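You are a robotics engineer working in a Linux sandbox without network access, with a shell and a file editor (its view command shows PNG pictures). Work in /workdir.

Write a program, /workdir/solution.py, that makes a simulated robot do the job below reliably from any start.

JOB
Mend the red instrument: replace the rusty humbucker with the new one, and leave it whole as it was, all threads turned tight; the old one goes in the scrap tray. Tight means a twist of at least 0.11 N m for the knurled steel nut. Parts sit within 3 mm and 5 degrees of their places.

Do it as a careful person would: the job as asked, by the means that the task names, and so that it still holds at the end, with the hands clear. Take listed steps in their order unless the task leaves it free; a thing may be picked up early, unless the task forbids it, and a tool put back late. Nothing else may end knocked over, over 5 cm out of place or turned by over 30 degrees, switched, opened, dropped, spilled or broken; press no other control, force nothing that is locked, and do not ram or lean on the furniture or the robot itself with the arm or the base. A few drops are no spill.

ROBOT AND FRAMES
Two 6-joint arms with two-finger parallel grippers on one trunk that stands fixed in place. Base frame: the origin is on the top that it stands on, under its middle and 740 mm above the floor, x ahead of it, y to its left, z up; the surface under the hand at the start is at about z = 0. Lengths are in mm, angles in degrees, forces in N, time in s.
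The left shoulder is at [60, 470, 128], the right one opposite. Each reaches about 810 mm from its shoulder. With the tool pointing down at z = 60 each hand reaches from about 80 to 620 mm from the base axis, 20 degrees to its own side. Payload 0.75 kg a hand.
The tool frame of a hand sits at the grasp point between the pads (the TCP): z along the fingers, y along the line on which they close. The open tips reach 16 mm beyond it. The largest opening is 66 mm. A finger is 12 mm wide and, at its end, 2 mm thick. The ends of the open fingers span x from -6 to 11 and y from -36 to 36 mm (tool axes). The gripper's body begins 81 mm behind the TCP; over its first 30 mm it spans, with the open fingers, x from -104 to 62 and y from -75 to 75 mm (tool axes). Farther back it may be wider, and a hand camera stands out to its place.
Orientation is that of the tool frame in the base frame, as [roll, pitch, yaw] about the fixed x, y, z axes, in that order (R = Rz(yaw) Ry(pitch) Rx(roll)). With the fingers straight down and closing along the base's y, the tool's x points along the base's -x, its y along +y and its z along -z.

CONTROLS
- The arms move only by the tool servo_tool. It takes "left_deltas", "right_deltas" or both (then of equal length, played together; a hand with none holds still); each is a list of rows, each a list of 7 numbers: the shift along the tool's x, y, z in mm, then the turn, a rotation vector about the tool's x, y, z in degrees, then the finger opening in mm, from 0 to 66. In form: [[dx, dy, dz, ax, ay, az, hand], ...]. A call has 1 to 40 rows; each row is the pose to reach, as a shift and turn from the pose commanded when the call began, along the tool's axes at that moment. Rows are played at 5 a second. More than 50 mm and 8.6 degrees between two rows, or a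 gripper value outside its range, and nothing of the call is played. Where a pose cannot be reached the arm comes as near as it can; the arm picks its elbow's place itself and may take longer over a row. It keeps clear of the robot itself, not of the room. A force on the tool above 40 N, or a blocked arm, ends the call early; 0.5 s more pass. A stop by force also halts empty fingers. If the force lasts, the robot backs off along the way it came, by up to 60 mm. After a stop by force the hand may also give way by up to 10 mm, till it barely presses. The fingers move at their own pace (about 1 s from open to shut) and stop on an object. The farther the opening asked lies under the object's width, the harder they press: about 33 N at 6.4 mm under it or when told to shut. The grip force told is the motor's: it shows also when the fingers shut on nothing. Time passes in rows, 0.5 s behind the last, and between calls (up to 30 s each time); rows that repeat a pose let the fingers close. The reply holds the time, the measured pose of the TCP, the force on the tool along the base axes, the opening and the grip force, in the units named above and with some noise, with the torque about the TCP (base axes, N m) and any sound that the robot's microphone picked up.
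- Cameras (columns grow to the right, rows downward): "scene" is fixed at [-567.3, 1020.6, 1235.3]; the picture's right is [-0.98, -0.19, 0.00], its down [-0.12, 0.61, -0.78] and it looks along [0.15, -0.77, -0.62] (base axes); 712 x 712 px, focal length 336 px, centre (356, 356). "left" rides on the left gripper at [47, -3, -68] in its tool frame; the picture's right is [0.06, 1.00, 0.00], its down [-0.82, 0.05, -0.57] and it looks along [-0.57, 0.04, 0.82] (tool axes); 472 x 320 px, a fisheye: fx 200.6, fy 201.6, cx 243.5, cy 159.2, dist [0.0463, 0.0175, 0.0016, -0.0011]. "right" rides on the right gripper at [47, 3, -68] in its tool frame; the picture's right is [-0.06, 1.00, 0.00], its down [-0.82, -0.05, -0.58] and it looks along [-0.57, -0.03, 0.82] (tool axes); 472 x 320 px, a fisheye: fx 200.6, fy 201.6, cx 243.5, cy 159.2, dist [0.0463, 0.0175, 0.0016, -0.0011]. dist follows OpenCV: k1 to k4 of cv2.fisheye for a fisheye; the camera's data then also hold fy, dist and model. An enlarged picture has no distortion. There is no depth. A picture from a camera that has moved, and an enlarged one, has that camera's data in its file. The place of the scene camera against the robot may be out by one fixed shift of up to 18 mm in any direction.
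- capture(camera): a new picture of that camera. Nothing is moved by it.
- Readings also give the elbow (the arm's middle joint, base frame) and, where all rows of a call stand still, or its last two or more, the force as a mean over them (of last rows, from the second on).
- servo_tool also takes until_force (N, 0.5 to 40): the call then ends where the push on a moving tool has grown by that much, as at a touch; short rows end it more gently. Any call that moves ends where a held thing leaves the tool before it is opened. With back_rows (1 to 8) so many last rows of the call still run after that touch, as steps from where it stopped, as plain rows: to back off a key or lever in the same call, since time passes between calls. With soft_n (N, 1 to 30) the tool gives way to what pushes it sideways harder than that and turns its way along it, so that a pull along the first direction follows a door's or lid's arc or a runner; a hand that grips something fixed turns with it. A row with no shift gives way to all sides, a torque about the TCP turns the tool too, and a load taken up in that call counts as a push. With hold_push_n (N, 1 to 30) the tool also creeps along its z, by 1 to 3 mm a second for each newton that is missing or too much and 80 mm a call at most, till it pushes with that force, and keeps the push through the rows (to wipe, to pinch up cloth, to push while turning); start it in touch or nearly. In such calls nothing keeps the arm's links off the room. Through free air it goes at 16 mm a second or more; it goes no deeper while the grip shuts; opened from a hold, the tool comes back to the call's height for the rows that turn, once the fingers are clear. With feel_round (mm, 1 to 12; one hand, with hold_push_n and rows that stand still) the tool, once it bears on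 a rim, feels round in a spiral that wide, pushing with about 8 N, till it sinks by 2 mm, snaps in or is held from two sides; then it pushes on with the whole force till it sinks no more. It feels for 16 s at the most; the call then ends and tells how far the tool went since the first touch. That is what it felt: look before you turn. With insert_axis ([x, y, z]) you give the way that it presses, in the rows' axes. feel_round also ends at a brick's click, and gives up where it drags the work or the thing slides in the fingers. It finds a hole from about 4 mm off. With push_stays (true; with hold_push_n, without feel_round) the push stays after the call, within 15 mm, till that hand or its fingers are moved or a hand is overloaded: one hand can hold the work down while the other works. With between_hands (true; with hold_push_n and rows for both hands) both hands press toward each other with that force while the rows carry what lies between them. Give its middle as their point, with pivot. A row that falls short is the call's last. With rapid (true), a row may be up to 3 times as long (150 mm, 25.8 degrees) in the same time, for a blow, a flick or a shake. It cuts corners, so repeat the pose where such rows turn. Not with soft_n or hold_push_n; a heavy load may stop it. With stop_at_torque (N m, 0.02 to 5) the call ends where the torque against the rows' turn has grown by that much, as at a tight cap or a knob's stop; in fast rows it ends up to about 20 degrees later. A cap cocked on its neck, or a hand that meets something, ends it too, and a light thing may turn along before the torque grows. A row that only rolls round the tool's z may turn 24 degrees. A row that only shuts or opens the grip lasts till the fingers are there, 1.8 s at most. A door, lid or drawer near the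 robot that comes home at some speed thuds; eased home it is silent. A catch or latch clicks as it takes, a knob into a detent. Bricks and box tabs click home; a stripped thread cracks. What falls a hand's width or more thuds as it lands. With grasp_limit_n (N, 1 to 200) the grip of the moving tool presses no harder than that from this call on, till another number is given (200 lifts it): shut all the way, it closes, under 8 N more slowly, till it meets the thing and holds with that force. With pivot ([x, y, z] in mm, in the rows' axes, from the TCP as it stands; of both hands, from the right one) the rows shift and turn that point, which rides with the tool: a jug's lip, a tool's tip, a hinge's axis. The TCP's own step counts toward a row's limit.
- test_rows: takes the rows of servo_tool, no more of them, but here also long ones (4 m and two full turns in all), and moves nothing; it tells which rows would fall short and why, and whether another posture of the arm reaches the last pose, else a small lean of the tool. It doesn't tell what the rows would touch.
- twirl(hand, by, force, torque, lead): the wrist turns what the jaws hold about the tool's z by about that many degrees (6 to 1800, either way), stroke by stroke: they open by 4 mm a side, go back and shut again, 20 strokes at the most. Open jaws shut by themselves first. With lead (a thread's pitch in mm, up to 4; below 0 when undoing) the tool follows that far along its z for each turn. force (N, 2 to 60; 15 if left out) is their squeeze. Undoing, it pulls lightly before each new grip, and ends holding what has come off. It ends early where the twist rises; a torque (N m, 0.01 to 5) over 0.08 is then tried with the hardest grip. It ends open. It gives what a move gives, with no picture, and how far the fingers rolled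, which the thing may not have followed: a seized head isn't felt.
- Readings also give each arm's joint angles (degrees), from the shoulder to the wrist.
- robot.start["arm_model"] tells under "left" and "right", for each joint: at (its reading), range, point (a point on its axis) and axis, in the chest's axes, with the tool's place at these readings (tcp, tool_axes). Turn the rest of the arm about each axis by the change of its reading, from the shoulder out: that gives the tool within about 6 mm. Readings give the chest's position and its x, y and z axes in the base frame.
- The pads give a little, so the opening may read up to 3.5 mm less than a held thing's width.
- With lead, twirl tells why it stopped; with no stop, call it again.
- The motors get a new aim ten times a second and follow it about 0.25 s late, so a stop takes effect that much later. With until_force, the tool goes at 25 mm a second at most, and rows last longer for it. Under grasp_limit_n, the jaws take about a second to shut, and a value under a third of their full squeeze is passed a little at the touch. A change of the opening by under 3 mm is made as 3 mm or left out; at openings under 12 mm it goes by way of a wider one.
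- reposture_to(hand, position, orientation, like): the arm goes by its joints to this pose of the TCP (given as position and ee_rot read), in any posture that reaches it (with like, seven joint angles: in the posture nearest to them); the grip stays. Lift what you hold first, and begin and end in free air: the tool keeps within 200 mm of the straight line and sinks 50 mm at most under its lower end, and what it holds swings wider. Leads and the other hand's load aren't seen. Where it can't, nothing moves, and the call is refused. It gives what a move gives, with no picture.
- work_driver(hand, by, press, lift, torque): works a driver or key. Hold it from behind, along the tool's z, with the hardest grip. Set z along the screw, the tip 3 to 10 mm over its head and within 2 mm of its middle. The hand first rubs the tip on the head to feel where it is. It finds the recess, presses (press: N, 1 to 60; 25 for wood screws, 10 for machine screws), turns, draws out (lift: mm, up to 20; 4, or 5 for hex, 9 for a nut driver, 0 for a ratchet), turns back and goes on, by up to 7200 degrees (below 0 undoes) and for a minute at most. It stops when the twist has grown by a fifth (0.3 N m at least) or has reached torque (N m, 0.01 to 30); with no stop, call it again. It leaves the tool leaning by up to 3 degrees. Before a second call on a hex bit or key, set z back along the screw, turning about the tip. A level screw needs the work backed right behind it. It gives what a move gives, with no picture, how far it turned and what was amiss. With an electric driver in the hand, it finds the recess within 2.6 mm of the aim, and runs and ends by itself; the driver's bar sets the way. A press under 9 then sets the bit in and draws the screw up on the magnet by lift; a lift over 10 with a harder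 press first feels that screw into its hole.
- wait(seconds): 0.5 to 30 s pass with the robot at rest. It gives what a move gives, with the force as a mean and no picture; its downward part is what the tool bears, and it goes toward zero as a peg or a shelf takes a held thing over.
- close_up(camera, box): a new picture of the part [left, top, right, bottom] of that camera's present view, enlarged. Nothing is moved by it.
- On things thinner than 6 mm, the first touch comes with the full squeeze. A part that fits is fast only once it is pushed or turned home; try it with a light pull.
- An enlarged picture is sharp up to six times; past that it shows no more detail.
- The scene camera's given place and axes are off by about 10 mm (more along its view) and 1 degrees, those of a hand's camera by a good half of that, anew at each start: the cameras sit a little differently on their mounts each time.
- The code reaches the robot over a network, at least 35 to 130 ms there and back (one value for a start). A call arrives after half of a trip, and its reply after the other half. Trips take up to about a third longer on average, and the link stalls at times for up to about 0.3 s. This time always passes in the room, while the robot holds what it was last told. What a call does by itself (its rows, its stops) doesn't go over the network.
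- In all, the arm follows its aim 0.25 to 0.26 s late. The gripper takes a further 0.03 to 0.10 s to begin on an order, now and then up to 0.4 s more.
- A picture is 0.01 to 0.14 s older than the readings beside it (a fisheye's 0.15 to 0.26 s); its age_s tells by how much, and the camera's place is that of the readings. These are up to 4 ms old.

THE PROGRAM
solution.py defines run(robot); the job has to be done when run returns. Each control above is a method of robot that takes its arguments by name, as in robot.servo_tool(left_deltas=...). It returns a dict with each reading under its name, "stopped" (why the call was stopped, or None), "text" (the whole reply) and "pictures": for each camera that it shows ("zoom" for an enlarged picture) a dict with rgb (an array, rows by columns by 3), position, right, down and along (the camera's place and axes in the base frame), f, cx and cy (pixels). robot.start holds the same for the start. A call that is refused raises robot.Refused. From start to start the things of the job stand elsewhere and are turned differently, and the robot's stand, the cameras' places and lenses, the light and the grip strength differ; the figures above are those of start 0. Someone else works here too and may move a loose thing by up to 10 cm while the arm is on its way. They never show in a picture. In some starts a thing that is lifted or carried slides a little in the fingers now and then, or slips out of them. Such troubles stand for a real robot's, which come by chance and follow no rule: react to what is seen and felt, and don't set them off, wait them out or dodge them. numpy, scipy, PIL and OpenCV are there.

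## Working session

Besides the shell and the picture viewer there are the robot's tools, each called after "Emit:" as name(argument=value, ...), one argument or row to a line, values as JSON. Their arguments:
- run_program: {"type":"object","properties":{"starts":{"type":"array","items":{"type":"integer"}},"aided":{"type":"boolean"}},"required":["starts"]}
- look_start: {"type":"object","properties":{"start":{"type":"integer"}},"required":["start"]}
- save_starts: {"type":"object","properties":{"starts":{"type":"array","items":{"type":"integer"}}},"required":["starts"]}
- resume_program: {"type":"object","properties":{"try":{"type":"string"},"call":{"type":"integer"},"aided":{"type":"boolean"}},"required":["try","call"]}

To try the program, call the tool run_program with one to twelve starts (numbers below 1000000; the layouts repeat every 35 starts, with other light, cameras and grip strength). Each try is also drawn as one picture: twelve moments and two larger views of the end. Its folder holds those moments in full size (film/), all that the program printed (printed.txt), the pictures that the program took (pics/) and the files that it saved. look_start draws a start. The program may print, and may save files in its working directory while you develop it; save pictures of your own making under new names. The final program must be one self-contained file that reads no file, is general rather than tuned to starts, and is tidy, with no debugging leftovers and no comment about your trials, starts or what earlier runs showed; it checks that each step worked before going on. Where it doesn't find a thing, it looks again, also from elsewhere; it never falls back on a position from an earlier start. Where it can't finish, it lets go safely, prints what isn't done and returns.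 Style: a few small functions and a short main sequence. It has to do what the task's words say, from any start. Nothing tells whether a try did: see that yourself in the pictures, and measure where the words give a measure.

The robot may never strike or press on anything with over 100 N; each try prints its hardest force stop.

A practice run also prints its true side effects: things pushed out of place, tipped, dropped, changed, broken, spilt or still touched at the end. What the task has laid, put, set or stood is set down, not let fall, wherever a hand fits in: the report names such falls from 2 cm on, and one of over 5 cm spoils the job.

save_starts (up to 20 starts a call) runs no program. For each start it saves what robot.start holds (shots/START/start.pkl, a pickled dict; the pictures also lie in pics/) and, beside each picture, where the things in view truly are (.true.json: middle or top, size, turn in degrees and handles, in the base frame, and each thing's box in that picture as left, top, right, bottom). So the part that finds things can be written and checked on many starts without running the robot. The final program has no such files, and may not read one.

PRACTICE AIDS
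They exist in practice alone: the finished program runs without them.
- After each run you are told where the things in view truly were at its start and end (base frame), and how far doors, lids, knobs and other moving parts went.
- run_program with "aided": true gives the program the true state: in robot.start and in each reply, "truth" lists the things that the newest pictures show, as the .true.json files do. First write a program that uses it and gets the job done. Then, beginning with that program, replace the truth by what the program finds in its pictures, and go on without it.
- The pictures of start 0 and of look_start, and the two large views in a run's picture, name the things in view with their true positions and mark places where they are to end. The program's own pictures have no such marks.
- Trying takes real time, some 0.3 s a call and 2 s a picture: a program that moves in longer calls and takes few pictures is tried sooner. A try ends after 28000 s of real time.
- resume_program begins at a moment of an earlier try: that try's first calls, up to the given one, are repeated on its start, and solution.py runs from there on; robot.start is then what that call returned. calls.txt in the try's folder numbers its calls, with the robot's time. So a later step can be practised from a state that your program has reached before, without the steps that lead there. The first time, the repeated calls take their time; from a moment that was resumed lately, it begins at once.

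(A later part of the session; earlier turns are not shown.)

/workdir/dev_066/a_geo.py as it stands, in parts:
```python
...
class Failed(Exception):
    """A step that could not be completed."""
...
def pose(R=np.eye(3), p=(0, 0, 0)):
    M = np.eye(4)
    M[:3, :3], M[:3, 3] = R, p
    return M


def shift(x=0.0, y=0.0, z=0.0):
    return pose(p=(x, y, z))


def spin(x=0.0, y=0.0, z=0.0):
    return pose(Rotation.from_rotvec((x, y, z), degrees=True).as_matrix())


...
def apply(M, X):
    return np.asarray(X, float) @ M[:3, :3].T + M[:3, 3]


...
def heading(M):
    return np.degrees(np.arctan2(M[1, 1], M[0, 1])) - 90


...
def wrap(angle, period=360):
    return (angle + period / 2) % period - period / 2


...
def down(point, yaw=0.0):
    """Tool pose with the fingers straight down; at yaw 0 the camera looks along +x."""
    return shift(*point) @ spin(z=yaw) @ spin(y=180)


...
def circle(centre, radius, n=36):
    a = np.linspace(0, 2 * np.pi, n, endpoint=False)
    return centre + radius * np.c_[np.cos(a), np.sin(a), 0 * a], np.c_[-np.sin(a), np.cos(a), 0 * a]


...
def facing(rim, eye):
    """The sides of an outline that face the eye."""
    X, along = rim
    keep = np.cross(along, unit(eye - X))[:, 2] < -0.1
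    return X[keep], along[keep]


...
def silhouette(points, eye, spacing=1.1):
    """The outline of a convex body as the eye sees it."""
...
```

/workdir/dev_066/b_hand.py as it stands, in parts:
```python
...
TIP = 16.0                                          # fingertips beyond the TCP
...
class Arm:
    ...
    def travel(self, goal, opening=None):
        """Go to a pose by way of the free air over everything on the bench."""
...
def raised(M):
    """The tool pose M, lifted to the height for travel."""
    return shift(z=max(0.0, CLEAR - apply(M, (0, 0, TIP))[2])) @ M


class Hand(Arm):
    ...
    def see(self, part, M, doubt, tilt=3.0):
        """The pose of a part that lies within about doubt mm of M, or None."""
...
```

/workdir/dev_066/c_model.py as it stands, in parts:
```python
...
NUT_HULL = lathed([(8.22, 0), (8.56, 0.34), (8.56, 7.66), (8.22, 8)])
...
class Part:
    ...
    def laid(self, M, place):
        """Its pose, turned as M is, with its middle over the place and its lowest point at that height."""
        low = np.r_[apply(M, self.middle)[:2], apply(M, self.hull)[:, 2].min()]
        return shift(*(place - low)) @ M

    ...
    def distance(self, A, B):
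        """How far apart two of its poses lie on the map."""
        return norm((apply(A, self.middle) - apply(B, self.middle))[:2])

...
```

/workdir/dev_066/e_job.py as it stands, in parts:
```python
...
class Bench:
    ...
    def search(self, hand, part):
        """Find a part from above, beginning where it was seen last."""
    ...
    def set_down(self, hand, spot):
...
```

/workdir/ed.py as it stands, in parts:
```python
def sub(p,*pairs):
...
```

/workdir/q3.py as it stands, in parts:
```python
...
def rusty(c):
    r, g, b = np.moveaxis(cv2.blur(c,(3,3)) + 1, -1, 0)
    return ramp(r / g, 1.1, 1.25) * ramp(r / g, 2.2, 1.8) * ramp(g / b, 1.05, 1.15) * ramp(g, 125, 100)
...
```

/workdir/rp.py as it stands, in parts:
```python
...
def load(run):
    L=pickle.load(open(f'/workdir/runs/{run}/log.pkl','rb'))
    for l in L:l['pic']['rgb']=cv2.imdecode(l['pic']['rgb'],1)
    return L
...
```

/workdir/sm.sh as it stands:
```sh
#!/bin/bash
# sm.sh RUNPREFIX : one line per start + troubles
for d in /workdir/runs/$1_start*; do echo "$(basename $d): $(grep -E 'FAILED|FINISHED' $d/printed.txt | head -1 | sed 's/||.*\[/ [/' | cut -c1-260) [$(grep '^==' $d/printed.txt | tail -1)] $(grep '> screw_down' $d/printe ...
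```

```bash
cd /workdir && cat > /tmp/e.py <<'EOF'
from ed import sub
sub('e_job', (("    def into_tray():\n", "        raise Failed(\"the scrap tray does not stay put\")\n"),
'''    def spot_in_tray():
        tray.pose[2, 3] = 0                         # one picture tells its depth poorly, but it stands on the mat
        turn = min(tray.turns, key=lambda turn: abs(wrap(heading(tray.pose) + turn + 90)))
        return tray.pose @ spin(z=turn) @ hand.part.laid(down((0, 0, 0)) @ hand.held, np.array([0, -12, 4]))

    def into_tray():
        for _ in range(4):
            hand.travel(raised(spot_in_tray() @ inv(hand.held)))
            expected, seen = tray.pose, hand.see(tray, tray.pose, 9)
            if seen is None:
                bench.search(hand, tray)
                continue
            tray.pose = seen
            if tray.distance(expected, seen) < 20:
                return bench.set_down(hand, spot_in_tray())
        raise Failed("the scrap tray does not stay put")
'''))
EOF
cat ed.py; python3 /tmp/e.py 2>&1 || PYTHONPATH=. python3 /tmp/e.py; sed -n '/^def scrap_rusty/,/^def fit_new/p' dev/e_job.py; cat dev/a_geo.py dev/b_hand.py dev/c_model.py dev/d_find.py dev/e_job.py | awk 'length>120 {print NR": "length}'; python3 -m pyflakes --version; python3 -m pycodestyle --version
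```

```text
def sub(p,*pairs):
    p='/workdir/dev/'+p+'.py';s=open(p).read()
    for a,b in pairs:
        if isinstance(a,tuple):
            i=s.index(a[0]);j=s.index(a[1],i);s=s[:i]+b+s[j:]
        else:
            assert a in s,a
            s=s.replace(a,b)
    open(p,'w').write(s)
def scrap_rusty(bench):
    hand, tray = bench.right, bench.tray

    def spot_in_tray():
        tray.pose[2, 3] = 0                         # one picture tells its depth poorly, but it stands on the mat
        turn = min(tray.turns, key=lambda turn: abs(wrap(heading(tray.pose) + turn + 90)))
        return tray.pose @ spin(z=turn) @ hand.part.laid(down((0, 0, 0)) @ hand.held, np.array([0, -12, 4]))

    def into_tray():
        for _ in range(4):
            hand.travel(raised(spot_in_tray() @ inv(hand.held)))
            expected, seen = tray.pose, hand.see(tray, tray.pose, 9)
            if seen is None:
                bench.search(hand, tray)
                continue
            tray.pose = seen
            if tray.distance(expected, seen) < 20:
                return bench.set_down(hand, spot_in_tray())
        raise Failed("the scrap tray does not stay put")
        raise Failed("the scrap tray does not stay put")

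    def lies_in_tray():
        seen = hand.see(tray, tray.pose, 9)
        if seen is None or slant(bench.rusty.pose) > 10:
            return False
        hull = apply(inv(seen) @ bench.rusty.pose, bench.rusty.hull)
        return hull[:, 2].min() < 20 and abs(hull.mean(0)[:2]).max() < 55
    bench.handle(hand, bench.rusty, into_tray, lies_in_tray)


def fit_new(bench):
812: 122
914: 132
915: 124
1033: 121
python3.13: No module named pyflakes
python3.13: No module named pycodestyle
```

```bash
cd /workdir && cat > /tmp/e.py <<'EOF'
from ed import sub
sub('e_job', ('''        raise Failed("the scrap tray does not stay put")
        raise Failed("the scrap tray does not stay put")
''', '''        raise Failed("the scrap tray does not stay put")
'''), ('''        hull = apply(inv(seen) @ bench.rusty.pose, bench.rusty.hull)
        return hull[:, 2].min() < 20 and abs(hull.mean(0)[:2]).max() < 55
''', '''        hull = apply(bench.rusty.pose, bench.rusty.hull)
        return hull[:, 2].min() < 20 and abs(apply(inv(seen), hull.mean(0))[:2]).max() < 55
'''))
sub('c_model', ('''    return [(*silhouette(NUT_HULL, eye), shade_tone), (*bore, any_tone), (*facing(circle(face, 8.22, 48), eye), any_tone)]
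''', '''    rim = facing(circle(face, 8.22, 48), eye)
    return [(*silhouette(NUT_HULL, eye), shade_tone), (*bore, any_tone), (*rim, any_tone)]
'''), ('''((25, 8), (90, 16)), 16.0, down((0, 0, 2 + TIP)), share=0.5, slack=2.2)
''', '''((25, 8), (90, 16)),
           16.0, down((0, 0, 2 + TIP)), share=0.5, slack=2.2)
'''), ('''(180, 1)), 20.0, down((0, 0, 4 + TIP)))
''', '''(180, 1)),
            20.0, down((0, 0, 4 + TIP)))
'''))
sub('d_find', ('''            cost = rank + (abs(slide) + abs(pitch + 7)) / 12 + abs(roll) / 4 + lean / 40 + abs(wrap(heading(goal))) / 200
            yield cost, lying, shift(z=lift) @ goal
''', '''            unusual = rank + (abs(slide) + abs(pitch + 7)) / 12 + abs(roll) / 4
            yield unusual + lean / 40 + abs(wrap(heading(goal))) / 200, lying, shift(z=lift) @ goal
'''))
EOF
PYTHONPATH=. python3 /tmp/e.py; ./build.sh; cat build.sh; cat > unused.py <<'EOF'
import ast,re,sys
src=''.join(open(f'dev/{n}.py').read() for n in 'a_geo b_hand c_model d_find e_job'.split())
t=ast.parse(src)
names=set()
for n in ast.walk(t):
    if isinstance(n,(ast.FunctionDef,ast.ClassDef)): names.add(n.name)
    if isinstance(n,ast.Name) and isinstance(n.ctx,ast.Store): names.add(n.id)
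    if isinstance(n,ast.Attribute) and isinstance(n.ctx,ast.Store): names.add(n.attr)
    if isinstance(n,ast.arg): names.add(n.arg)
    if isinstance(n,ast.alias): names.add(n.asname or n.name)
for n in sorted(names):
    c=len(re.findall(r'\b'+re.escape(n)+r'\b',src))
    if c<2: print('once',n)
for f in ast.walk(t):
    if isinstance(f,ast.FunctionDef):
        loads={n.id for n in ast.walk(f) if isinstance(n,ast.Name) and isinstance(n.ctx,ast.Load)}
        for n in ast.walk(f):
            v=n.id if isinstance(n,ast.Name) and isinstance(n.ctx,ast.Store) else n.arg if isinstance(n,ast.arg) else None
            if v and v not in loads and v not in('_','self'): print('unused',f.name,v)
        if f.end_lineno-f.lineno>25: print('long',f.name,f.end_lineno-f.lineno)
print(len(src.split('\n')), max(map(len,src.split('\n'))))
EOF
python3 unused.py
```

```text
#!/bin/bash
# build.sh [STOP step]
cd /workdir; cat dev/a_geo.py dev/b_hand.py dev/c_model.py dev/d_find.py dev/e_job.py dev/z_debug.py > solution.py
[ -n "$1" ] && echo "STOP = ('$1',)" >> solution.py
python3 -c "exec(open('solution.py').read())"
long fit 27
unused any_tone b
unused fingers_model eye
unused plate_model view
unused body_model eye
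unused body_model view
unused posts_model eye
unused posts_model view
unused new_model view
unused rusty_model view
unused nut_model view
unused knob_model view
unused tray_model view
long find_instrument 30
long scrap_rusty 26
long search 40
long insert 43
1651 120
```

Emit:
run_program(
  starts=[149,156,157,158,159,160,161,162,163,164,165,166],
)

```text
start 149: the program ran to its end; ended at 1490 s after 1175 calls; force stops 0; side effects: none; picture: runs/067_start149/film.png
truly, at the start (base frame, mm): new humbucker middle [193.0, -332.0, 14.0], turned -2.0 degrees; scratch plate middle [349.0, 17.0, 58.0], turned -90.0 degrees; knurled steel nut middle [277.0, 65.0, 56.0], turned -90.0 degrees; knurled steel nut middle [270.0, 15.0, 56.0], turned -90.0 degrees; knurled steel nut middle [266.0, -33.0, 56.0], turned -90.0 degrees; dome knob middle [277.0, 65.0, 71.0], turned -90.0 degrees; dome knob middle [270.0, 15.0, 71.0], turned -90.0 degrees; rusty humbucker middle [366.0, -13.0, 50.0], turned -90.0 degrees; scrap tray top [357.0, -387.0, 4.0], turned -83.0 degrees; bass neck middle [415.0, 566.0, 13.0], turned -90.0 degrees; scrap tray middle [357.0, -387.0, 15.0], turned -83.0 degrees; bass tuner middle [204.0, 440.0, 28.0], turned -88.0 degrees; bass tuner middle [201.0, 555.0, 28.0], turned -94.0 degrees; bass tuner middle [202.0, 325.0, 28.0], turned -92.0 degrees; leaflet middle [610.0, -165.0, 133.0], turned -95.0 degrees; bass tuner middle [204.0, 670.0, 28.0], turned -87.0 degrees
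truly, at the end (base frame, mm): new humbucker middle [366.0, -13.0, 50.0], turned -90.0 degrees; scratch plate middle [349.0, 16.0, 58.0], turned -90.0 degrees; knurled steel nut middle [277.0, 65.0, 56.0], turned -143.0 degrees; knurled steel nut middle [270.0, 15.0, 56.0], turned -97.0 degrees; knurled steel nut middle [266.0, -33.0, 56.0], turned -103.0 degrees; dome knob middle [277.0, 65.0, 71.0], turned -88.0 degrees; dome knob middle [270.0, 15.0, 71.0], turned -89.0 degrees; rusty humbucker middle [342.0, -391.0, 18.0], turned -173.0 degrees; scrap tray top [357.0, -387.0, 4.0], turned -83.0 degrees; scrap tray middle [357.0, -387.0, 15.0], turned -83.0 degrees; bass tuner middle [202.0, 325.0, 28.0], turned -92.0 degrees; bass tuner middle [204.0, 440.0, 28.0], turned -88.0 degrees; leaflet middle [610.0, -165.0, 133.0], turned -95.0 degrees; bass neck middle [415.0, 566.0, 13.0], turned -90.0 degrees; bass tuner middle [201.0, 555.0, 28.0], turned -94.0 degrees; folded teal t-shirt middle [324.0, -648.0, 31.0], turned -89.0 degrees

start 156: the program ran to its end; ended at 1690 s after 1306 calls; force stops 0; side effects: none; picture: runs/067_start156/film.png
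truly, at the start (base frame, mm): new humbucker middle [287.0, -292.0, 14.0], turned -54.0 degrees; scratch plate middle [349.0, 17.0, 58.0], turned -90.0 degrees; knurled steel nut middle [277.0, 65.0, 56.0], turned -90.0 degrees; knurled steel nut middle [270.0, 15.0, 56.0], turned -90.0 degrees; knurled steel nut middle [266.0, -33.0, 56.0], turned -90.0 degrees; dome knob middle [277.0, 65.0, 71.0], turned -90.0 degrees; dome knob middle [270.0, 15.0, 71.0], turned -90.0 degrees; rusty humbucker middle [366.0, -13.0, 50.0], turned -90.0 degrees; scrap tray top [374.0, -420.0, 4.0], turned -96.0 degrees; scrap tray middle [374.0, -420.0, 15.0], turned -96.0 degrees; leaflet middle [598.0, -184.0, 133.0], turned -89.0 degrees; bass tuner middle [202.0, 325.0, 28.0], turned -92.0 degrees
truly, at the end (base frame, mm): new humbucker middle [366.0, -13.0, 50.0], turned -90.0 degrees; scratch plate middle [350.0, 16.0, 58.0], turned -90.0 degrees; knurled steel nut middle [277.0, 65.0, 56.0], turned -90.0 degrees; knurled steel nut middle [270.0, 15.0, 56.0], turned -79.0 degrees; knurled steel nut middle [266.0, -33.0, 56.0], turned -61.0 degrees; dome knob middle [277.0, 65.0, 71.0], turned -93.0 degrees; dome knob middle [270.0, 15.0, 71.0], turned -94.0 degrees; rusty humbucker middle [366.0, -420.0, 18.0], turned 174.0 degrees; scrap tray top [374.0, -421.0, 4.0], turned -96.0 degrees; bass tuner middle [202.0, 325.0, 28.0], turned -92.0 degrees; scrap tray middle [374.0, -421.0, 15.0], turned -96.0 degrees; bass tuner middle [204.0, 440.0, 28.0], turned -88.0 degrees; leaflet middle [598.0, -184.0, 133.0], turned -89.0 degrees; bass neck middle [415.0, 566.0, 13.0], turned -90.0 degrees; bass tuner middle [201.0, 555.0, 28.0], turned -94.0 degrees; folded teal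 t-shirt middle [324.0, -648.0, 31.0], turned -89.0 degrees

start 157: the program ran to its end; ended at 1624 s after 1232 calls; force stops 0; side effects: none; picture: runs/067_start157/film.png
truly, at the start (base frame, mm): new humbucker middle [150.0, -329.0, 14.0], turned -108.0 degrees; scratch plate middle [349.0, 17.0, 58.0], turned -90.0 degrees; knurled steel nut middle [277.0, 65.0, 56.0], turned -90.0 degrees; knurled steel nut middle [270.0, 15.0, 56.0], turned -90.0 degrees; knurled steel nut middle [266.0, -33.0, 56.0], turned -90.0 degrees; dome knob middle [277.0, 65.0, 71.0], turned -90.0 degrees; dome knob middle [270.0, 15.0, 71.0], turned -90.0 degrees; rusty humbucker middle [366.0, -13.0, 50.0], turned -90.0 degrees; scrap tray top [343.0, -373.0, 4.0], turned -65.0 degrees; scrap tray middle [343.0, -373.0, 15.0], turned -65.0 degrees; leaflet middle [602.0, -60.0, 133.0], turned -82.0 degrees; bass tuner middle [202.0, 325.0, 28.0], turned -92.0 degrees; folded teal t-shirt middle [324.0, -648.0, 31.0], turned -89.0 degrees
truly, at the end (base frame, mm): new humbucker middle [366.0, -13.0, 50.0], turned -90.0 degrees; scratch plate middle [349.0, 16.0, 58.0], turned -90.0 degrees; knurled steel nut middle [277.0, 65.0, 56.0], turned -96.0 degrees; knurled steel nut middle [270.0, 15.0, 56.0], turned -71.0 degrees; knurled steel nut middle [266.0, -33.0, 56.0], turned -88.0 degrees; dome knob middle [277.0, 65.0, 71.0], turned -85.0 degrees; dome knob middle [270.0, 15.0, 71.0], turned -86.0 degrees; rusty humbucker middle [330.0, -379.0, 18.0], turned -156.0 degrees; scrap tray top [343.0, -373.0, 4.0], turned -65.0 degrees; scrap tray middle [343.0, -373.0, 15.0], turned -65.0 degrees; bass tuner middle [202.0, 325.0, 28.0],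 turned -92.0 degrees; bass tuner middle [204.0, 440.0, 28.0], turned -88.0 degrees; bass neck middle [415.0, 566.0, 13.0], turned -90.0 degrees; bass tuner middle [201.0, 555.0, 28.0], turned -94.0 degrees; leaflet middle [602.0, -60.0, 133.0], turned -82.0 degrees; folded teal t-shirt middle [324.0, -648.0, 31.0], turned -89.0 degrees

start 158: the program ran to its end; ended at 1512 s after 1412 calls; force stops 0; side effects: none; picture: runs/067_start158/film.png
truly, at the start (base frame, mm): new humbucker middle [61.0, -158.0, 14.0], turned 154.0 degrees; scratch plate middle [349.0, 17.0, 58.0], turned -90.0 degrees; knurled steel nut middle [277.0, 65.0, 56.0], turned -90.0 degrees; knurled steel nut middle [270.0, 15.0, 56.0], turned -90.0 degrees; knurled steel nut middle [266.0, -33.0, 56.0], turned -90.0 degrees; dome knob middle [277.0, 65.0, 71.0], turned -90.0 degrees; dome knob middle [270.0, 15.0, 71.0], turned -90.0 degrees; rusty humbucker middle [366.0, -13.0, 50.0], turned -90.0 degrees; scrap tray top [320.0, -390.0, 4.0], turned 10.0 degrees; scrap tray middle [320.0, -390.0, 15.0], turned 10.0 degrees; leaflet middle [600.0, -168.0, 133.0], turned -91.0 degrees; bass tuner middle [202.0, 325.0, 28.0], turned -92.0 degrees; folded teal t-shirt middle [324.0, -648.0, 31.0], turned -89.0 degrees; folded teal t-shirt middle [327.0, -644.0, 10.0], turned -91.0 degrees
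truly, at the end (base frame, mm): new humbucker middle [367.0, -13.0, 50.0], turned -90.0 degrees; scratch plate middle [349.0, 16.0, 58.0], turned -90.0 degrees; knurled steel nut middle [277.0, 65.0, 56.0], turned -91.0 degrees; knurled steel nut middle [270.0, 15.0, 56.0], turned -106.0 degrees; knurled steel nut middle [266.0, -33.0, 56.0], turned -140.0 degrees; dome knob middle [277.0, 65.0, 71.0], turned -89.0 degrees; dome knob middle [270.0, 15.0, 71.0], turned -90.0 degrees; rusty humbucker middle [311.0, -392.0, 18.0], turned -170.0 degrees; scrap tray top [320.0, -390.0, 4.0], turned 10.0 degrees; scrap tray middle [320.0, -390.0, 15.0], turned 10.0 degrees; bass tuner middle [202.0, 325.0, 28.0], turned -92.0 degrees; bass tuner middle [204.0, 440.0, 28.0], turned -88.0 degrees; leaflet middle [600.0, -168.0, 133.0], turned -91.0 degrees; bass neck middle [415.0, 566.0, 13.0], turned -90.0 degrees; bass tuner middle [201.0, 555.0, 28.0], turned -94.0 degrees; folded teal t-shirt middle [324.0, -648.0, 31.0], turned -89.0 degrees

start 159: the program crashed; ended at 0 s after 0 calls; force stops 0; side effects: none; picture: runs/067_start159/film.png
truly, at the start (base frame, mm): new humbucker middle [193.0, -292.0, 14.0], turned -137.0 degrees; scratch plate middle [349.0, 17.0, 58.0], turned -90.0 degrees; knurled steel nut middle [277.0, 65.0, 56.0], turned -90.0 degrees; knurled steel nut middle [270.0, 15.0, 56.0], turned -90.0 degrees; knurled steel nut middle [266.0, -33.0, 56.0], turned -90.0 degrees; dome knob middle [277.0, 65.0, 71.0], turned -90.0 degrees; dome knob middle [270.0, 15.0, 71.0], turned -90.0 degrees; rusty humbucker middle [366.0, -13.0, 50.0], turned -90.0 degrees; scrap tray top [410.0, -386.0, 4.0], turned -97.0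 degrees; scrap tray middle [410.0, -386.0, 15.0], turned -97.0 degrees; leaflet middle [617.0, -127.0, 133.0], turned -85.0 degrees; bass tuner middle [202.0, 325.0, 28.0], turned -92.0 degrees
truly, at the end (base frame, mm): new humbucker middle [193.0, -292.0, 14.0], turned -137.0 degrees; scratch plate middle [349.0, 17.0, 58.0], turned -90.0 degrees; knurled steel nut middle [277.0, 65.0, 56.0], turned -90.0 degrees; knurled steel nut middle [270.0, 15.0, 56.0], turned -90.0 degrees; knurled steel nut middle [266.0, -33.0, 56.0], turned -90.0 degrees; dome knob middle [277.0, 65.0, 71.0], turned -90.0 degrees; dome knob middle [270.0, 15.0, 71.0], turned -90.0 degrees; rusty humbucker middle [366.0, -13.0, 50.0], turned -90.0 degrees; scrap tray top [410.0, -386.0, 4.0], turned -97.0 degrees; scrap tray middle [410.0, -386.0, 15.0], turned -97.0 degrees; leaflet middle [617.0, -127.0, 133.0], turned -85.0 degrees; bass tuner middle [202.0, 325.0, 28.0], turned -92.0 degrees


















































































































































































































































































































































































































































































































































































































































































































































































































































































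Traceback (most recent call last):
  File "solution.py", line 1781, in run
    carry_out(job, step, *args)
    ~~~~~~~~~^^^^^^^^^^^^^^^^^^
  File "solution.py", line 1626, in carry_out
    step(bench, *arguments)
    ~~~~^^^^^^^^^^^^^^^^^^^
  File "solution.py", line 1432, in find_instrument
    rest(arm)
    ~~~~^^^^^
  File "solution.py", line 1365, in rest
    hand.travel(goal)
    ~~~~~~~~~~~^^^^^^
  File "solution.py", line 601, in travel
    self.move(raised(goal), opening)
    ~~~~~~~~~^^^^^^^^^^^^^^^^^^^^^^^
  File "solution.py", line 1669, in move
    out = _move(self, goal, *a, **k); m = offset(self.pose, goal)
  File "solution.py", line 535, in move
    raise Blocked(f"the {self.side} hand cannot reach {goal[:3, 3].round()}")
<run_path>.Blocked: the left hand cannot reach [300. 260. 220.]

During handling of the above exception, another exception occurred:

Traceback (most recent call last):
  File "solution.py", line 1784, in run
    import traceback; print('FAILED', TAG[0], e, '||', extra(LAST[0])[:300], [f.name for f in traceback.extract_tb(e.__traceback__)])
                                                       ~~~~~^^^^^^^^^
  File "solution.py", line 1724, in extra
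    return ' | '.join(l for l in reply['text'].split('\n') if not l.startswith(("stops so far", 'left_', 'right_', 'chest', 'time_s', 'left joints', 'right joints')))
                                 ~~~~~^^^^^^^^
KeyError: 'text'

start 160: the program ran to its end; ended at 1467 s after 1187 calls; force stops 0; side effects: none; picture: runs/067_start160/film.png
truly, at the start (base frame, mm): new humbucker middle [122.0, -244.0, 14.0], turned 13.0 degrees; scratch plate middle [349.0, 17.0, 58.0], turned -90.0 degrees; knurled steel nut middle [270.0, 15.0, 56.0], turned -90.0 degrees; knurled steel nut middle [266.0, -33.0, 56.0], turned -90.0 degrees; dome knob middle [277.0, 65.0, 71.0], turned -90.0 degrees; dome knob middle [270.0, 15.0, 71.0], turned -90.0 degrees; rusty humbucker middle [366.0, -13.0, 50.0], turned -90.0 degrees; scrap tray top [355.0, -352.0, 4.0], turned 168.0 degrees; scrap tray middle [355.0, -352.0, 15.0], turned 168.0 degrees; folded teal t-shirt middle [324.0, -648.0, 31.0], turned -89.0 degrees; leaflet middle [610.0, -57.0, 133.0], turned -93.0 degrees; folded teal t-shirt middle [327.0, -644.0, 10.0], turned -91.0 degrees; bass tuner middle [202.0, 325.0, 28.0], turned -92.0 degrees
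truly, at the end (base frame, mm): new humbucker middle [366.0, -13.0, 50.0], turned 90.0 degrees; scratch plate middle [349.0, 16.0, 58.0], turned -90.0 degrees; knurled steel nut middle [277.0, 65.0, 56.0], turned -115.0 degrees; knurled steel nut middle [270.0, 15.0, 56.0], turned -123.0 degrees; knurled steel nut middle [266.0, -33.0, 56.0], turned -96.0 degrees; dome knob middle [277.0, 65.0, 71.0], turned -93.0 degrees; dome knob middle [270.0, 15.0, 71.0], turned -88.0 degrees; rusty humbucker middle [349.0, -347.0, 18.0], turned 168.0 degrees; scrap tray top [355.0, -352.0, 4.0], turned 168.0 degrees; scrap tray middle [355.0, -352.0, 15.0], turned 168.0 degrees; bass tuner middle [202.0, 325.0, 28.0], turned -92.0 degrees; bass tuner middle [204.0, 440.0, 28.0], turned -88.0 degrees; bass neck middle [415.0, 566.0, 13.0], turned -90.0 degrees; bass tuner middle [201.0, 555.0, 28.0], turned -94.0 degrees; leaflet middle [610.0, -57.0, 133.0], turned -93.0 degrees; folded teal t-shirt middle [324.0, -648.0, 31.0], turned -89.0 degrees

start 161: the program ran to its end; ended at 1612 s after 1263 calls; force stops 0; side effects: none; picture: runs/067_start161/film.png
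truly, at the start (base frame, mm): new humbucker middle [256.0, -347.0, 14.0], turned -135.0 degrees; scratch plate middle [349.0, 17.0, 58.0], turned -90.0 degrees; knurled steel nut middle [266.0, -33.0, 56.0], turned -90.0 degrees; dome knob middle [277.0, 65.0, 71.0], turned -90.0 degrees; dome knob middle [270.0, 15.0, 71.0], turned -90.0 degrees; rusty humbucker middle [366.0, -13.0, 50.0], turned -90.0 degrees; scrap tray top [518.0, -422.0, 4.0], turned -81.0 degrees; scrap tray middle [518.0, -422.0, 15.0], turned -81.0 degrees; folded teal t-shirt middle [324.0, -648.0, 31.0], turned -89.0 degrees; folded teal t-shirt middle [327.0, -644.0, 10.0], turned -91.0 degrees; leaflet middle [609.0, -71.0, 133.0], turned -91.0 degrees; bass tuner middle [202.0, 325.0, 28.0], turned -92.0 degrees
truly, at the end (base frame, mm): new humbucker middle [366.0, -13.0, 50.0], turned -90.0 degrees; scratch plate middle [349.0, 16.0, 58.0], turned -90.0 degrees; knurled steel nut middle [277.0, 65.0, 56.0], turned 177.0 degrees; knurled steel nut middle [270.0, 15.0, 56.0], turned -94.0 degrees; knurled steel nut middle [266.0, -33.0, 56.0], turned -152.0 degrees; dome knob middle [277.0, 65.0, 71.0], turned -85.0 degrees; dome knob middle [270.0, 15.0, 71.0], turned -40.0 degrees; rusty humbucker middle [506.0, -422.0, 18.0], turned -171.0 degrees; scrap tray top [518.0, -422.0, 4.0], turned -81.0 degrees; bass tuner middle [202.0, 325.0, 28.0], turned -92.0 degrees; bass tuner middle [204.0, 440.0, 28.0], turned -88.0 degrees; scrap tray middle [518.0, -422.0, 15.0], turned -81.0 degrees; bass neck middle [415.0, 566.0, 13.0], turned -90.0 degrees; bass tuner middle [201.0, 555.0, 28.0], turned -94.0 degrees; leaflet middle [609.0, -71.0, 133.0], turned -91.0 degrees;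 folded teal t-shirt middle [324.0, -648.0, 31.0], turned -89.0 degrees

start 162: the program ran to its end; ended at 1555 s after 1210 calls; force stops 0; side effects: none; picture: runs/067_start162/film.png
truly, at the start (base frame, mm): new humbucker middle [160.0, -305.0, 14.0], turned -173.0 degrees; scratch plate middle [349.0, 17.0, 58.0], turned -90.0 degrees; knurled steel nut middle [277.0, 65.0, 56.0], turned -90.0 degrees; knurled steel nut middle [270.0, 15.0, 56.0], turned -90.0 degrees; knurled steel nut middle [266.0, -33.0, 56.0], turned -90.0 degrees; dome knob middle [277.0, 65.0, 71.0], turned -90.0 degrees; dome knob middle [270.0, 15.0, 71.0], turned -90.0 degrees; rusty humbucker middle [366.0, -13.0, 50.0], turned -90.0 degrees; scrap tray top [382.0, -352.0, 4.0], turned -70.0 degrees; scrap tray middle [382.0, -352.0, 15.0], turned -70.0 degrees; bass tuner middle [202.0, 325.0, 28.0], turned -92.0 degrees; leaflet middle [609.0, -187.0, 133.0], turned -86.0 degrees
truly, at the end (base frame, mm): new humbucker middle [366.0, -13.0, 50.0], turned -90.0 degrees; scratch plate middle [349.0, 16.0, 58.0], turned -91.0 degrees; knurled steel nut middle [277.0, 65.0, 56.0], turned -103.0 degrees; knurled steel nut middle [270.0, 15.0, 56.0], turned -107.0 degrees; knurled steel nut middle [266.0, -33.0, 56.0], turned -93.0 degrees; dome knob middle [277.0, 65.0, 71.0], turned -93.0 degrees; dome knob middle [270.0, 15.0, 71.0], turned -25.0 degrees; rusty humbucker middle [378.0, -348.0, 18.0], turned -158.0 degrees; scrap tray top [382.0, -352.0, 4.0], turned -70.0 degrees; scrap tray middle [382.0, -352.0, 15.0], turned -70.0 degrees; bass tuner middle [202.0, 325.0, 28.0], turned -92.0 degrees; bass tuner middle [204.0, 440.0, 28.0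], turned -88.0 degrees; leaflet middle [609.0, -187.0, 133.0], turned -86.0 degrees; bass neck middle [415.0, 566.0, 13.0], turned -90.0 degrees; bass tuner middle [201.0, 555.0, 28.0], turned -94.0 degrees; folded teal t-shirt middle [324.0, -648.0, 31.0], turned -89.0 degrees

start 163: the program ran to its end; ended at 1628 s after 1304 calls; force stops 0; side effects: none; picture: runs/067_start163/film.png
truly, at the start (base frame, mm): new humbucker middle [178.0, -193.0, 14.0], turned -15.0 degrees; scratch plate middle [349.0, 17.0, 58.0], turned -90.0 degrees; knurled steel nut middle [277.0, 65.0, 56.0], turned -90.0 degrees; knurled steel nut middle [270.0, 15.0, 56.0], turned -90.0 degrees; knurled steel nut middle [266.0, -33.0, 56.0], turned -90.0 degrees; dome knob middle [277.0, 65.0, 71.0], turned -90.0 degrees; dome knob middle [270.0, 15.0, 71.0], turned -90.0 degrees; rusty humbucker middle [366.0, -13.0, 50.0], turned -90.0 degrees; scrap tray top [377.0, -407.0, 4.0], turned -102.0 degrees; leaflet middle [612.0, -88.0, 133.0], turned -93.0 degrees; scrap tray middle [377.0, -407.0, 15.0], turned -102.0 degrees; bass tuner middle [202.0, 325.0, 28.0], turned -92.0 degrees
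truly, at the end (base frame, mm): new humbucker middle [366.0, -13.0, 50.0], turned -90.0 degrees; scratch plate middle [350.0, 16.0, 58.0], turned -90.0 degrees; knurled steel nut middle [277.0, 65.0, 56.0], turned -109.0 degrees; knurled steel nut middle [270.0, 15.0, 56.0], turned -32.0 degrees; knurled steel nut middle [266.0, -33.0, 56.0], turned -95.0 degrees; dome knob middle [277.0, 65.0, 71.0], turned -91.0 degrees; dome knob middle [270.0, 15.0, 71.0], turned -92.0 degrees; rusty humbucker middle [375.0, -402.0, 18.0], turned 169.0 degrees; scrap tray top [377.0, -407.0, 4.0], turned -102.0 degrees; bass tuner middle [202.0, 325.0, 28.0], turned -92.0 degrees; scrap tray middle [377.0, -407.0, 15.0], turned -102.0 degrees; bass tuner middle [204.0, 440.0, 28.0], turned -88.0 degrees; bass neck middle [415.0, 566.0, 13.0], turned -90.0 degrees; leaflet middle [612.0, -88.0, 133.0], turned -93.0 degrees; bass tuner middle [201.0, 555.0, 28.0], turned -94.0 degrees; folded teal t-shirt middle [324.0, -648.0, 31.0], turned -89.0 degrees

start 164: the program ran to its end; ended at 1676 s after 1311 calls; force stops 0; side effects: none; picture: runs/067_start164/film.png
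truly, at the start (base frame, mm): new humbucker middle [165.0, -306.0, 14.0], turned -22.0 degrees; scratch plate middle [349.0, 17.0, 58.0], turned -90.0 degrees; knurled steel nut middle [277.0, 65.0, 56.0], turned -90.0 degrees; knurled steel nut middle [270.0, 15.0, 56.0], turned -90.0 degrees; knurled steel nut middle [266.0, -33.0, 56.0], turned -90.0 degrees; dome knob middle [277.0, 65.0, 71.0], turned -90.0 degrees; dome knob middle [270.0, 15.0, 71.0], turned -90.0 degrees; rusty humbucker middle [366.0, -13.0, 50.0], turned -90.0 degrees; scrap tray top [310.0, -365.0, 4.0], turned -85.0 degrees; scrap tray middle [310.0, -365.0, 15.0], turned -85.0 degrees; leaflet middle [615.0, -94.0, 133.0], turned -87.0 degrees; folded teal t-shirt middle [324.0, -648.0, 31.0], turned -89.0 degrees; folded teal t-shirt middle [327.0, -644.0, 10.0], turned -91.0 degrees; bass tuner middle [202.0, 325.0, 28.0], turned -92.0 degrees
truly, at the end (base frame, mm): new humbucker middle [366.0, -13.0, 50.0], turned -90.0 degrees; scratch plate middle [349.0, 16.0, 58.0], turned -90.0 degrees; knurled steel nut middle [277.0, 65.0, 56.0], turned -90.0 degrees; knurled steel nut middle [270.0, 15.0, 56.0], turned -110.0 degrees; knurled steel nut middle [266.0, -33.0, 56.0], turned -72.0 degrees; dome knob middle [277.0, 65.0, 71.0], turned -91.0 degrees; dome knob middle [270.0, 15.0, 71.0], turned -33.0 degrees; rusty humbucker middle [299.0, -371.0, 18.0], turned -175.0 degrees; scrap tray top [310.0, -365.0, 4.0], turned -85.0 degrees; scrap tray middle [310.0, -365.0, 15.0], turned -85.0 degrees; bass tuner middle [202.0, 325.0, 28.0], turned -92.0 degrees; bass tuner middle [204.0, 440.0, 28.0], turned -88.0 degrees; bass neck middle [415.0, 566.0, 13.0], turned -90.0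 degrees; leaflet middle [615.0, -94.0, 133.0], turned -87.0 degrees; bass tuner middle [201.0, 555.0, 28.0], turned -94.0 degrees; folded teal t-shirt middle [324.0, -648.0, 31.0], turned -89.0 degrees

start 165: the program ran to its end; ended at 1575 s after 1256 calls; force stops 0; side effects: none; picture: runs/067_start165/film.png
truly, at the start (base frame, mm): new humbucker middle [277.0, -338.0, 14.0], turned -149.0 degrees; scratch plate middle [349.0, 17.0, 58.0], turned -90.0 degrees; knurled steel nut middle [277.0, 65.0, 56.0], turned -90.0 degrees; knurled steel nut middle [270.0, 15.0, 56.0], turned -90.0 degrees; knurled steel nut middle [266.0, -33.0, 56.0], turned -90.0 degrees; dome knob middle [277.0, 65.0, 71.0], turned -90.0 degrees; dome knob middle [270.0, 15.0, 71.0], turned -90.0 degrees; rusty humbucker middle [366.0, -13.0, 50.0], turned -90.0 degrees; scrap tray top [400.0, -414.0, 4.0], turned -89.0 degrees; scrap tray middle [400.0, -414.0, 15.0], turned -89.0 degrees; folded teal t-shirt middle [324.0, -648.0, 31.0], turned -89.0 degrees; folded teal t-shirt middle [327.0, -644.0, 10.0], turned -91.0 degrees; leaflet middle [600.0, -157.0, 133.0], turned -90.0 degrees; bass tuner middle [202.0, 325.0, 28.0], turned -92.0 degrees
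truly, at the end (base frame, mm): new humbucker middle [366.0, -12.0, 50.0], turned -90.0 degrees; scratch plate middle [349.0, 17.0, 58.0], turned -90.0 degrees; knurled steel nut middle [277.0, 65.0, 56.0], turned -104.0 degrees; knurled steel nut middle [270.0, 15.0, 56.0], turned -104.0 degrees; knurled steel nut middle [266.0, -33.0, 56.0], turned -117.0 degrees; dome knob middle [277.0, 65.0, 71.0], turned -96.0 degrees; dome knob middle [270.0, 15.0, 71.0], turned -100.0 degrees; rusty humbucker middle [385.0, -417.0, 18.0], turned -179.0 degrees; scrap tray top [401.0, -414.0, 4.0], turned -89.0 degrees; bass tuner middle [202.0, 325.0, 28.0], turned -92.0 degrees; scrap tray middle [401.0, -414.0, 15.0], turned -89.0 degrees; bass tuner middle [204.0, 440.0, 28.0], turned -88.0 degrees; leaflet middle [600.0, -157.0, 133.0], turned -90.0 degrees; bass neck middle [415.0, 566.0, 13.0], turned -90.0 degrees; bass tuner middle [201.0, 555.0, 28.0], turned -94.0 degrees; folded teal t-shirt middle [324.0, -648.0, 31.0], turned -89.0 degrees

start 166: the program ran to its end; ended at 1623 s after 1256 calls; force stops 0; side effects: none; picture: runs/067_start166/film.png
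truly, at the start (base frame, mm): new humbucker middle [131.0, -137.0, 14.0], turned -168.0 degrees; scratch plate middle [349.0, 17.0, 58.0], turned -90.0 degrees; knurled steel nut middle [277.0, 65.0, 56.0], turned -90.0 degrees; knurled steel nut middle [270.0, 15.0, 56.0], turned -90.0 degrees; knurled steel nut middle [266.0, -33.0, 56.0], turned -90.0 degrees; dome knob middle [277.0, 65.0, 71.0], turned -90.0 degrees; dome knob middle [270.0, 15.0, 71.0], turned -90.0 degrees; rusty humbucker middle [366.0, -13.0, 50.0], turned -90.0 degrees; scrap tray top [399.0, -354.0, 4.0], turned -57.0 degrees; scrap tray middle [399.0, -354.0, 15.0], turned -57.0 degrees; leaflet middle [619.0, -129.0, 133.0], turned -93.0 degrees; bass tuner middle [202.0, 325.0, 28.0], turned -92.0 degrees
truly, at the end (base frame, mm): new humbucker middle [366.0, -13.0, 50.0], turned 90.0 degrees; scratch plate middle [350.0, 16.0, 58.0], turned -90.0 degrees; knurled steel nut middle [277.0, 65.0, 56.0], turned -106.0 degrees; knurled steel nut middle [270.0, 15.0, 56.0], turned -96.0 degrees; knurled steel nut middle [266.0, -33.0, 56.0], turned -96.0 degrees; dome knob middle [277.0, 65.0, 71.0], turned -98.0 degrees; dome knob middle [270.0, 15.0, 71.0], turned -61.0 degrees; rusty humbucker middle [382.0, -368.0, 18.0], turned -150.0 degrees; scrap tray top [399.0, -354.0, 4.0], turned -57.0 degrees; bass tuner middle [202.0, 325.0, 28.0], turned -92.0 degrees; scrap tray middle [399.0, -354.0, 15.0], turned -57.0 degrees; bass tuner middle [204.0, 440.0, 28.0], turned -88.0 degrees; leaflet middle [619.0, -129.0, 133.0], turned -93.0 degrees; bass neck middle [415.0, 566.0, 13.0], turned -90.0 degrees; bass tuner middle [201.0, 555.0, 28.0], turned -94.0 degrees; folded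 teal t-shirt middle [324.0, -648.0, 31.0], turned -89.0 degrees
```

Emit:
save_starts(
  starts=[159],
)

```text
shots/159: start.pkl, pics/000_scene.true.json, pics/000_right.true.json, pics/000_left.true.json
```

```bash
cd /workdir && ./sm.sh 067 2>&1 | tail -40; ls shots | tr '\n' ' '
```

```text
067_start149: FINISHED [== clear call 1167] 0.190 0.185 0.210  2 snaps 
067_start156: FINISHED [== clear call 1298] 0.185 0.190 0.200  2 snaps 
067_start157: FINISHED [== clear call 1224] 0.225 0.205 0.190  2 snaps 
 nut1  nut is not where it was
 nut1 found [333.8 143.3 0.7 -2.5 0.2] mid [334. 143. 5.] true []
067_start158: FINISHED [== clear call 1404] 0.205 0.220 0.195  2 snaps 
067_start159:     import traceback; print('FAILED', TAG[0], e, ' [f.name for f in traceback.extract_tb(e.__traceback__)]) [== find call 0]  0 snaps 
      3  find Beginning the step again: the left hand cannot reach [300. 260. 220.]
067_start160: FINISHED [== clear call 1179] 0.205 0.210 0.195  2 snaps 
067_start161: FINISHED [== clear call 1255] 0.190 0.155 0.205  2 snaps 
 knob1 found [284.1 185.7 1. 3.7 0.4] mid [284. 186. 10.] true []
067_start162: FINISHED [== clear call 1202] 0.185 0.180 0.195  2 snaps 
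 knob1  knob is not where it was
 knob1 found [386.4 146.3 0.7 3.1 0.4] mid [386. 146. 10.] true []
067_start163: FINISHED [== clear call 1296] 0.185 0.185 0.185  2 snaps 
 nut1  nut is not where it was
 nut1 found [247.4 133.5 3.3 -4.1 6.7] mid [247. 134. 7.] true []
067_start164: FINISHED [== clear call 1303] 0.170 0.180 0.180  2 snaps 
 nut2  nut is not where it was
 nut2 found [159.7 181.1 1.8 8.7 0.6] mid [160. 181. 6.] true []
067_start165: FINISHED [== clear call 1248] 0.185 0.205 0.195  2 snaps 
067_start166: FINISHED [== clear call 1248] 0.190 0.190 0.205  2 snaps 
 new found [ 130.2 -141.6 0. -257.9 0.2] mid [ 130. -142. 13.] true []
0 1 10 11 12 13 14 15 159 16 17 18 19 2 20 21 22 23 24 25 26 27 28 29 3 30 31 32 33 34 4 5 6 7 8 9 
```

```bash
cd /workdir && cat > /tmp/s.py <<'EOF'
import pickle, numpy as np, glob
np.set_printoptions(precision=1, suppress=True, linewidth=200)
for n in ['159','19','0']:
    s=pickle.load(open(f'shots/{n}/start.pkl','rb'))
    for side in ('left','right'):
        print(n, side, s[side+'_position'], s[side+'_ee_rot'], s[side+'_joint angles'])
        print('   at', s['arm_model'][side]['at'], s['arm_model'][side]['range'])
print()
for n in range(35):
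    s=pickle.load(open(f'shots/{n}/start.pkl','rb'))
    print(n, s['left_joint angles'], s['right_joint angles'])
EOF
python3 /tmp/s.py; rm -f m.png; python3 -c "
import cv2,numpy as np
a=[cv2.imread(f'shots/159/pics/000_{n}.png') for n in ('scene','left','right')]
cv2.imwrite('m.png',np.hstack([cv2.resize(a[0],(640,640)),np.vstack(a[1:])]))"
```

```text
159 left [288.6, 26.0, 258.5] [177.8, -1.1, 179.8] [62.8, 46.3, 0.0, 10.1, 0.0, 126.1, 62.4]
   at [62.75, 46.32, 0.0, 10.12, -0.01, 126.06, 62.44] [[-175.0, 175.0], [-104.0, 70.0], [0.0, 0.0], [2.0, 178.0], [-175.0, 175.0], [-105.0, 126.0], [-175.0, 175.0]]
159 right [295.9, -294.9, 336.0] [-179.7, -0.6, -179.8] [36.5, -8.5, 0.0, 78.6, 0.2, 110.7, 36.3]
   at [36.49, -8.53, 0.0, 78.62, 0.16, 110.65, 36.31] [[-175.0, 175.0], [-104.0, 70.0], [0.0, 0.0], [2.0, 178.0], [-175.0, 175.0], [-105.0, 126.0], [-175.0, 175.0]]
19 left [348.7, 53.2, 240.1] [179.3, -0.4, 179.7] [55.3, 38.2, 0.0, 29.8, 0.0, 112.9, 54.9]
   at [55.3, 38.17, 0.0, 29.77, -0.03, 112.95, 54.94] [[-175.0, 175.0], [-104.0, 70.0], [0.0, 0.0], [2.0, 178.0], [-175.0, 175.0], [-105.0, 126.0], [-175.0, 175.0]]
19 right [407.1, -372.6, 242.2] [-179.9, -0.6, -179.9] [15.6, 0.7, 0.0, 86.5, 0.1, 93.5, 15.5]
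   at [15.62, 0.68, 0.0, 86.5, 0.07, 93.5, 15.51] [[-175.0, 175.0], [-104.0, 70.0], [0.0, 0.0], [2.0, 178.0], [-175.0, 175.0], [-105.0, 126.0], [-175.0, 175.0]]
0 left [396.0, 470.5, 235.8] [-179.9, -0.8, -180.0] [-0.2, -3.9, 0.0, 93.2, 0.1, 91.6, -0.2]
   at [-0.15, -3.93, 0.0, 93.18, 0.06, 91.6, -0.18] [[-175.0, 175.0], [-104.0, 70.0], [0.0, 0.0], [2.0, 178.0], [-175.0, 175.0], [-105.0, 126.0], [-175.0, 175.0]]
0 right [412.8, -404.9, 242.0] [-179.9, -0.8, -179.9] [10.4, 0.4, 0.0, 86.9, 0.0, 93.5, 10.3]
   at [10.45, 0.41, 0.0, 86.91, 0.04, 93.48, 10.29] [[-175.0, 175.0], [-104.0, 70.0], [0.0, 0.0], [2.0, 178.0], [-175.0, 175.0], [-105.0, 126.0], [-175.0, 175.0]]

0 [-0.2, -3.9, 0.0, 93.2, 0.1, 91.6, -0.2] [10.4, 0.4, 0.0, 86.9, 0.0, 93.5, 10.3]
1 [62.8, 33.2, 0.0, 38.8, 0.1, 109.0, 62.5] [38.9, 0.5, 0.0, 80.2, -0.1, 100.1, 38.9]
2 [0.1, -1.9, 0.0, 77.4, -0.1, 105.4, 0.1] [20.9, -7.7, 0.0, 82.7, -0.1, 105.8, 20.6]
3 [63.1, 36.0, 0.0, 33.9, 0.1, 111.2, 62.7] [39.1, 1.0, 0.0, 81.6, -0.1, 98.2, 38.8]
4 [-0.1, -19.8, 0.0, 94.2, 0.1, 106.4, -0.2] [37.1, -6.3, 0.0, 80.2, 0.0, 106.9, 36.9]
5 [55.5, 40.6, 0.0, 25.3, 0.0, 115.1, 55.2] [14.6, -4.0, 0.0, 82.2, 0.0, 102.6, 14.4]
6 [-0.2, -2.4, 0.0, 80.1, 0.1, 103.1, -0.2] [37.7, -3.5, 0.0, 80.2, 0.1, 104.1, 37.5]
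7 [62.7, 32.0, 0.0, 40.8, 0.0, 108.2, 62.3] [15.4, -7.9, 0.0, 85.9, -0.1, 102.9, 15.2]
8 [62.4, 37.1, 0.0, 24.6, 0.0, 119.3, 62.2] [18.8, -9.2, 0.0, 93.4, -0.1, 96.6, 18.6]
9 [0.1, -2.9, 0.0, 82.5, -0.1, 101.2, 0.1] [12.3, -3.2, 0.0, 81.9, -0.3, 102.0, 12.1]
10 [62.2, 34.7, 0.0, 28.2, 0.0, 118.0, 61.9] [37.5, -4.7, 0.0, 80.3, 0.0, 105.2, 37.2]
11 [0.2, -3.4, 0.0, 86.1, -0.1, 98.1, 0.1] [24.9, -16.2, 0.0, 98.1, 0.1, 98.9, 24.6]
12 [63.4, 40.4, 0.0, 25.7, 0.0, 114.9, 63.1] [29.6, -4.4, 0.0, 86.9, 0.0, 98.3, 29.5]
13 [62.9, 34.9, 0.0, 35.8, 0.0, 110.3, 62.6] [27.2, -0.6, 0.0, 81.2, 0.0, 100.3, 27.3]
14 [63.2, 36.8, 0.0, 32.3, 0.0, 111.9, 62.8] [31.6, 4.1, 0.0, 82.5, 0.0, 94.4, 31.4]
15 [63.0, 35.1, 0.0, 35.3, -0.1, 110.5, 62.5] [49.2, -2.1, 0.0, 80.9, 0.0, 102.0, 48.9]
16 [63.3, 38.4, 0.0, 29.4, 0.1, 113.2, 63.0] [36.0, -11.5, 0.0, 81.9, -0.1, 110.4, 35.9]
17 [62.9, 34.5, 0.0, 36.5, 0.0, 110.0, 62.6] [37.7, -5.5, 0.0, 93.7, -0.1, 92.6, 37.5]
18 [61.8, 28.2, 0.0, 40.8, 0.0, 112.0, 61.4] [49.0, -3.0, 0.0, 75.2, 0.1, 108.6, 48.8]
19 [55.3, 38.2, 0.0, 29.8, 0.0, 112.9, 54.9] [15.6, 0.7, 0.0, 86.5, 0.1, 93.5, 15.5]
20 [55.8, 46.0, 0.0, 15.0, 0.0, 119.9, 55.5] [37.1, -5.2, 0.0, 74.7, -0.1, 111.3, 36.8]
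21 [0.1, -19.8, 0.0, 94.0, 0.0, 106.6, 0.1] [49.1, -2.5, 0.0, 75.7, 0.0, 107.6, 48.8]
22 [62.7, 32.1, 0.0, 40.7, 0.0, 108.3, 62.2] [39.0, 0.2, 0.0, 87.1, 0.2, 93.5, 38.7]
23 [55.0, 35.9, 0.0, 34.0, 0.0, 111.2, 54.7] [37.1, -6.5, 0.0, 81.4, 0.2, 105.8, 37.0]
24 [0.1, -3.6, 0.0, 88.5, -0.2, 96.0, 0.1] [33.9, -0.6, 0.0, 83.9, 0.0, 97.5, 33.7]
25 [63.7, 45.7, 0.0, 15.1, 0.1, 119.7, 63.4] [19.8, -6.2, 0.0, 84.3, -0.1, 102.7, 19.7]
26 [63.4, 40.0, 0.0, 26.5, 0.1, 114.6, 63.1] [37.6, -5.5, 0.0, 88.9, -0.1, 97.5, 37.5]
27 [61.2, 23.7, 0.0, 47.0, 0.0, 110.2, 60.9] [49.1, -2.2, 0.0, 77.8, 0.1, 105.2, 48.9]
28 [63.7, 46.4, 0.0, 14.3, 0.0, 120.3, 63.4] [29.7, -1.4, 0.0, 89.1, -0.1, 93.1, 29.8]
29 [63.6, 44.1, 0.0, 18.6, 0.1, 118.3, 63.3] [38.4, -2.5, 0.0, 90.3, 0.0, 93.0, 38.2]
30 [55.1, 36.8, 0.0, 32.3, 0.1, 111.9, 54.8] [31.1, -9.5, 0.0, 92.1, -0.1, 98.3, 31.0]
31 [0.1, -3.4, 0.0, 86.3, -0.1, 97.9, -0.1] [3.9, -4.6, 0.0, 86.6, 0.1, 98.8, 3.7]
32 [55.0, 35.7, 0.0, 34.4, 0.0, 111.0, 54.7] [37.6, -4.3, 0.0, 81.3, 0.0, 103.7, 37.4]
33 [54.2, 29.3, 0.0, 45.3, 0.0, 106.4, 53.9] [49.2, -1.6, 0.0, 81.2, 0.0, 101.2, 49.0]
34 [63.1, 36.2, 0.0, 33.4, 0.0, 111.4, 62.7] [15.2, -3.0, 0.0, 85.2, -0.1, 98.6, 15.1]
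```

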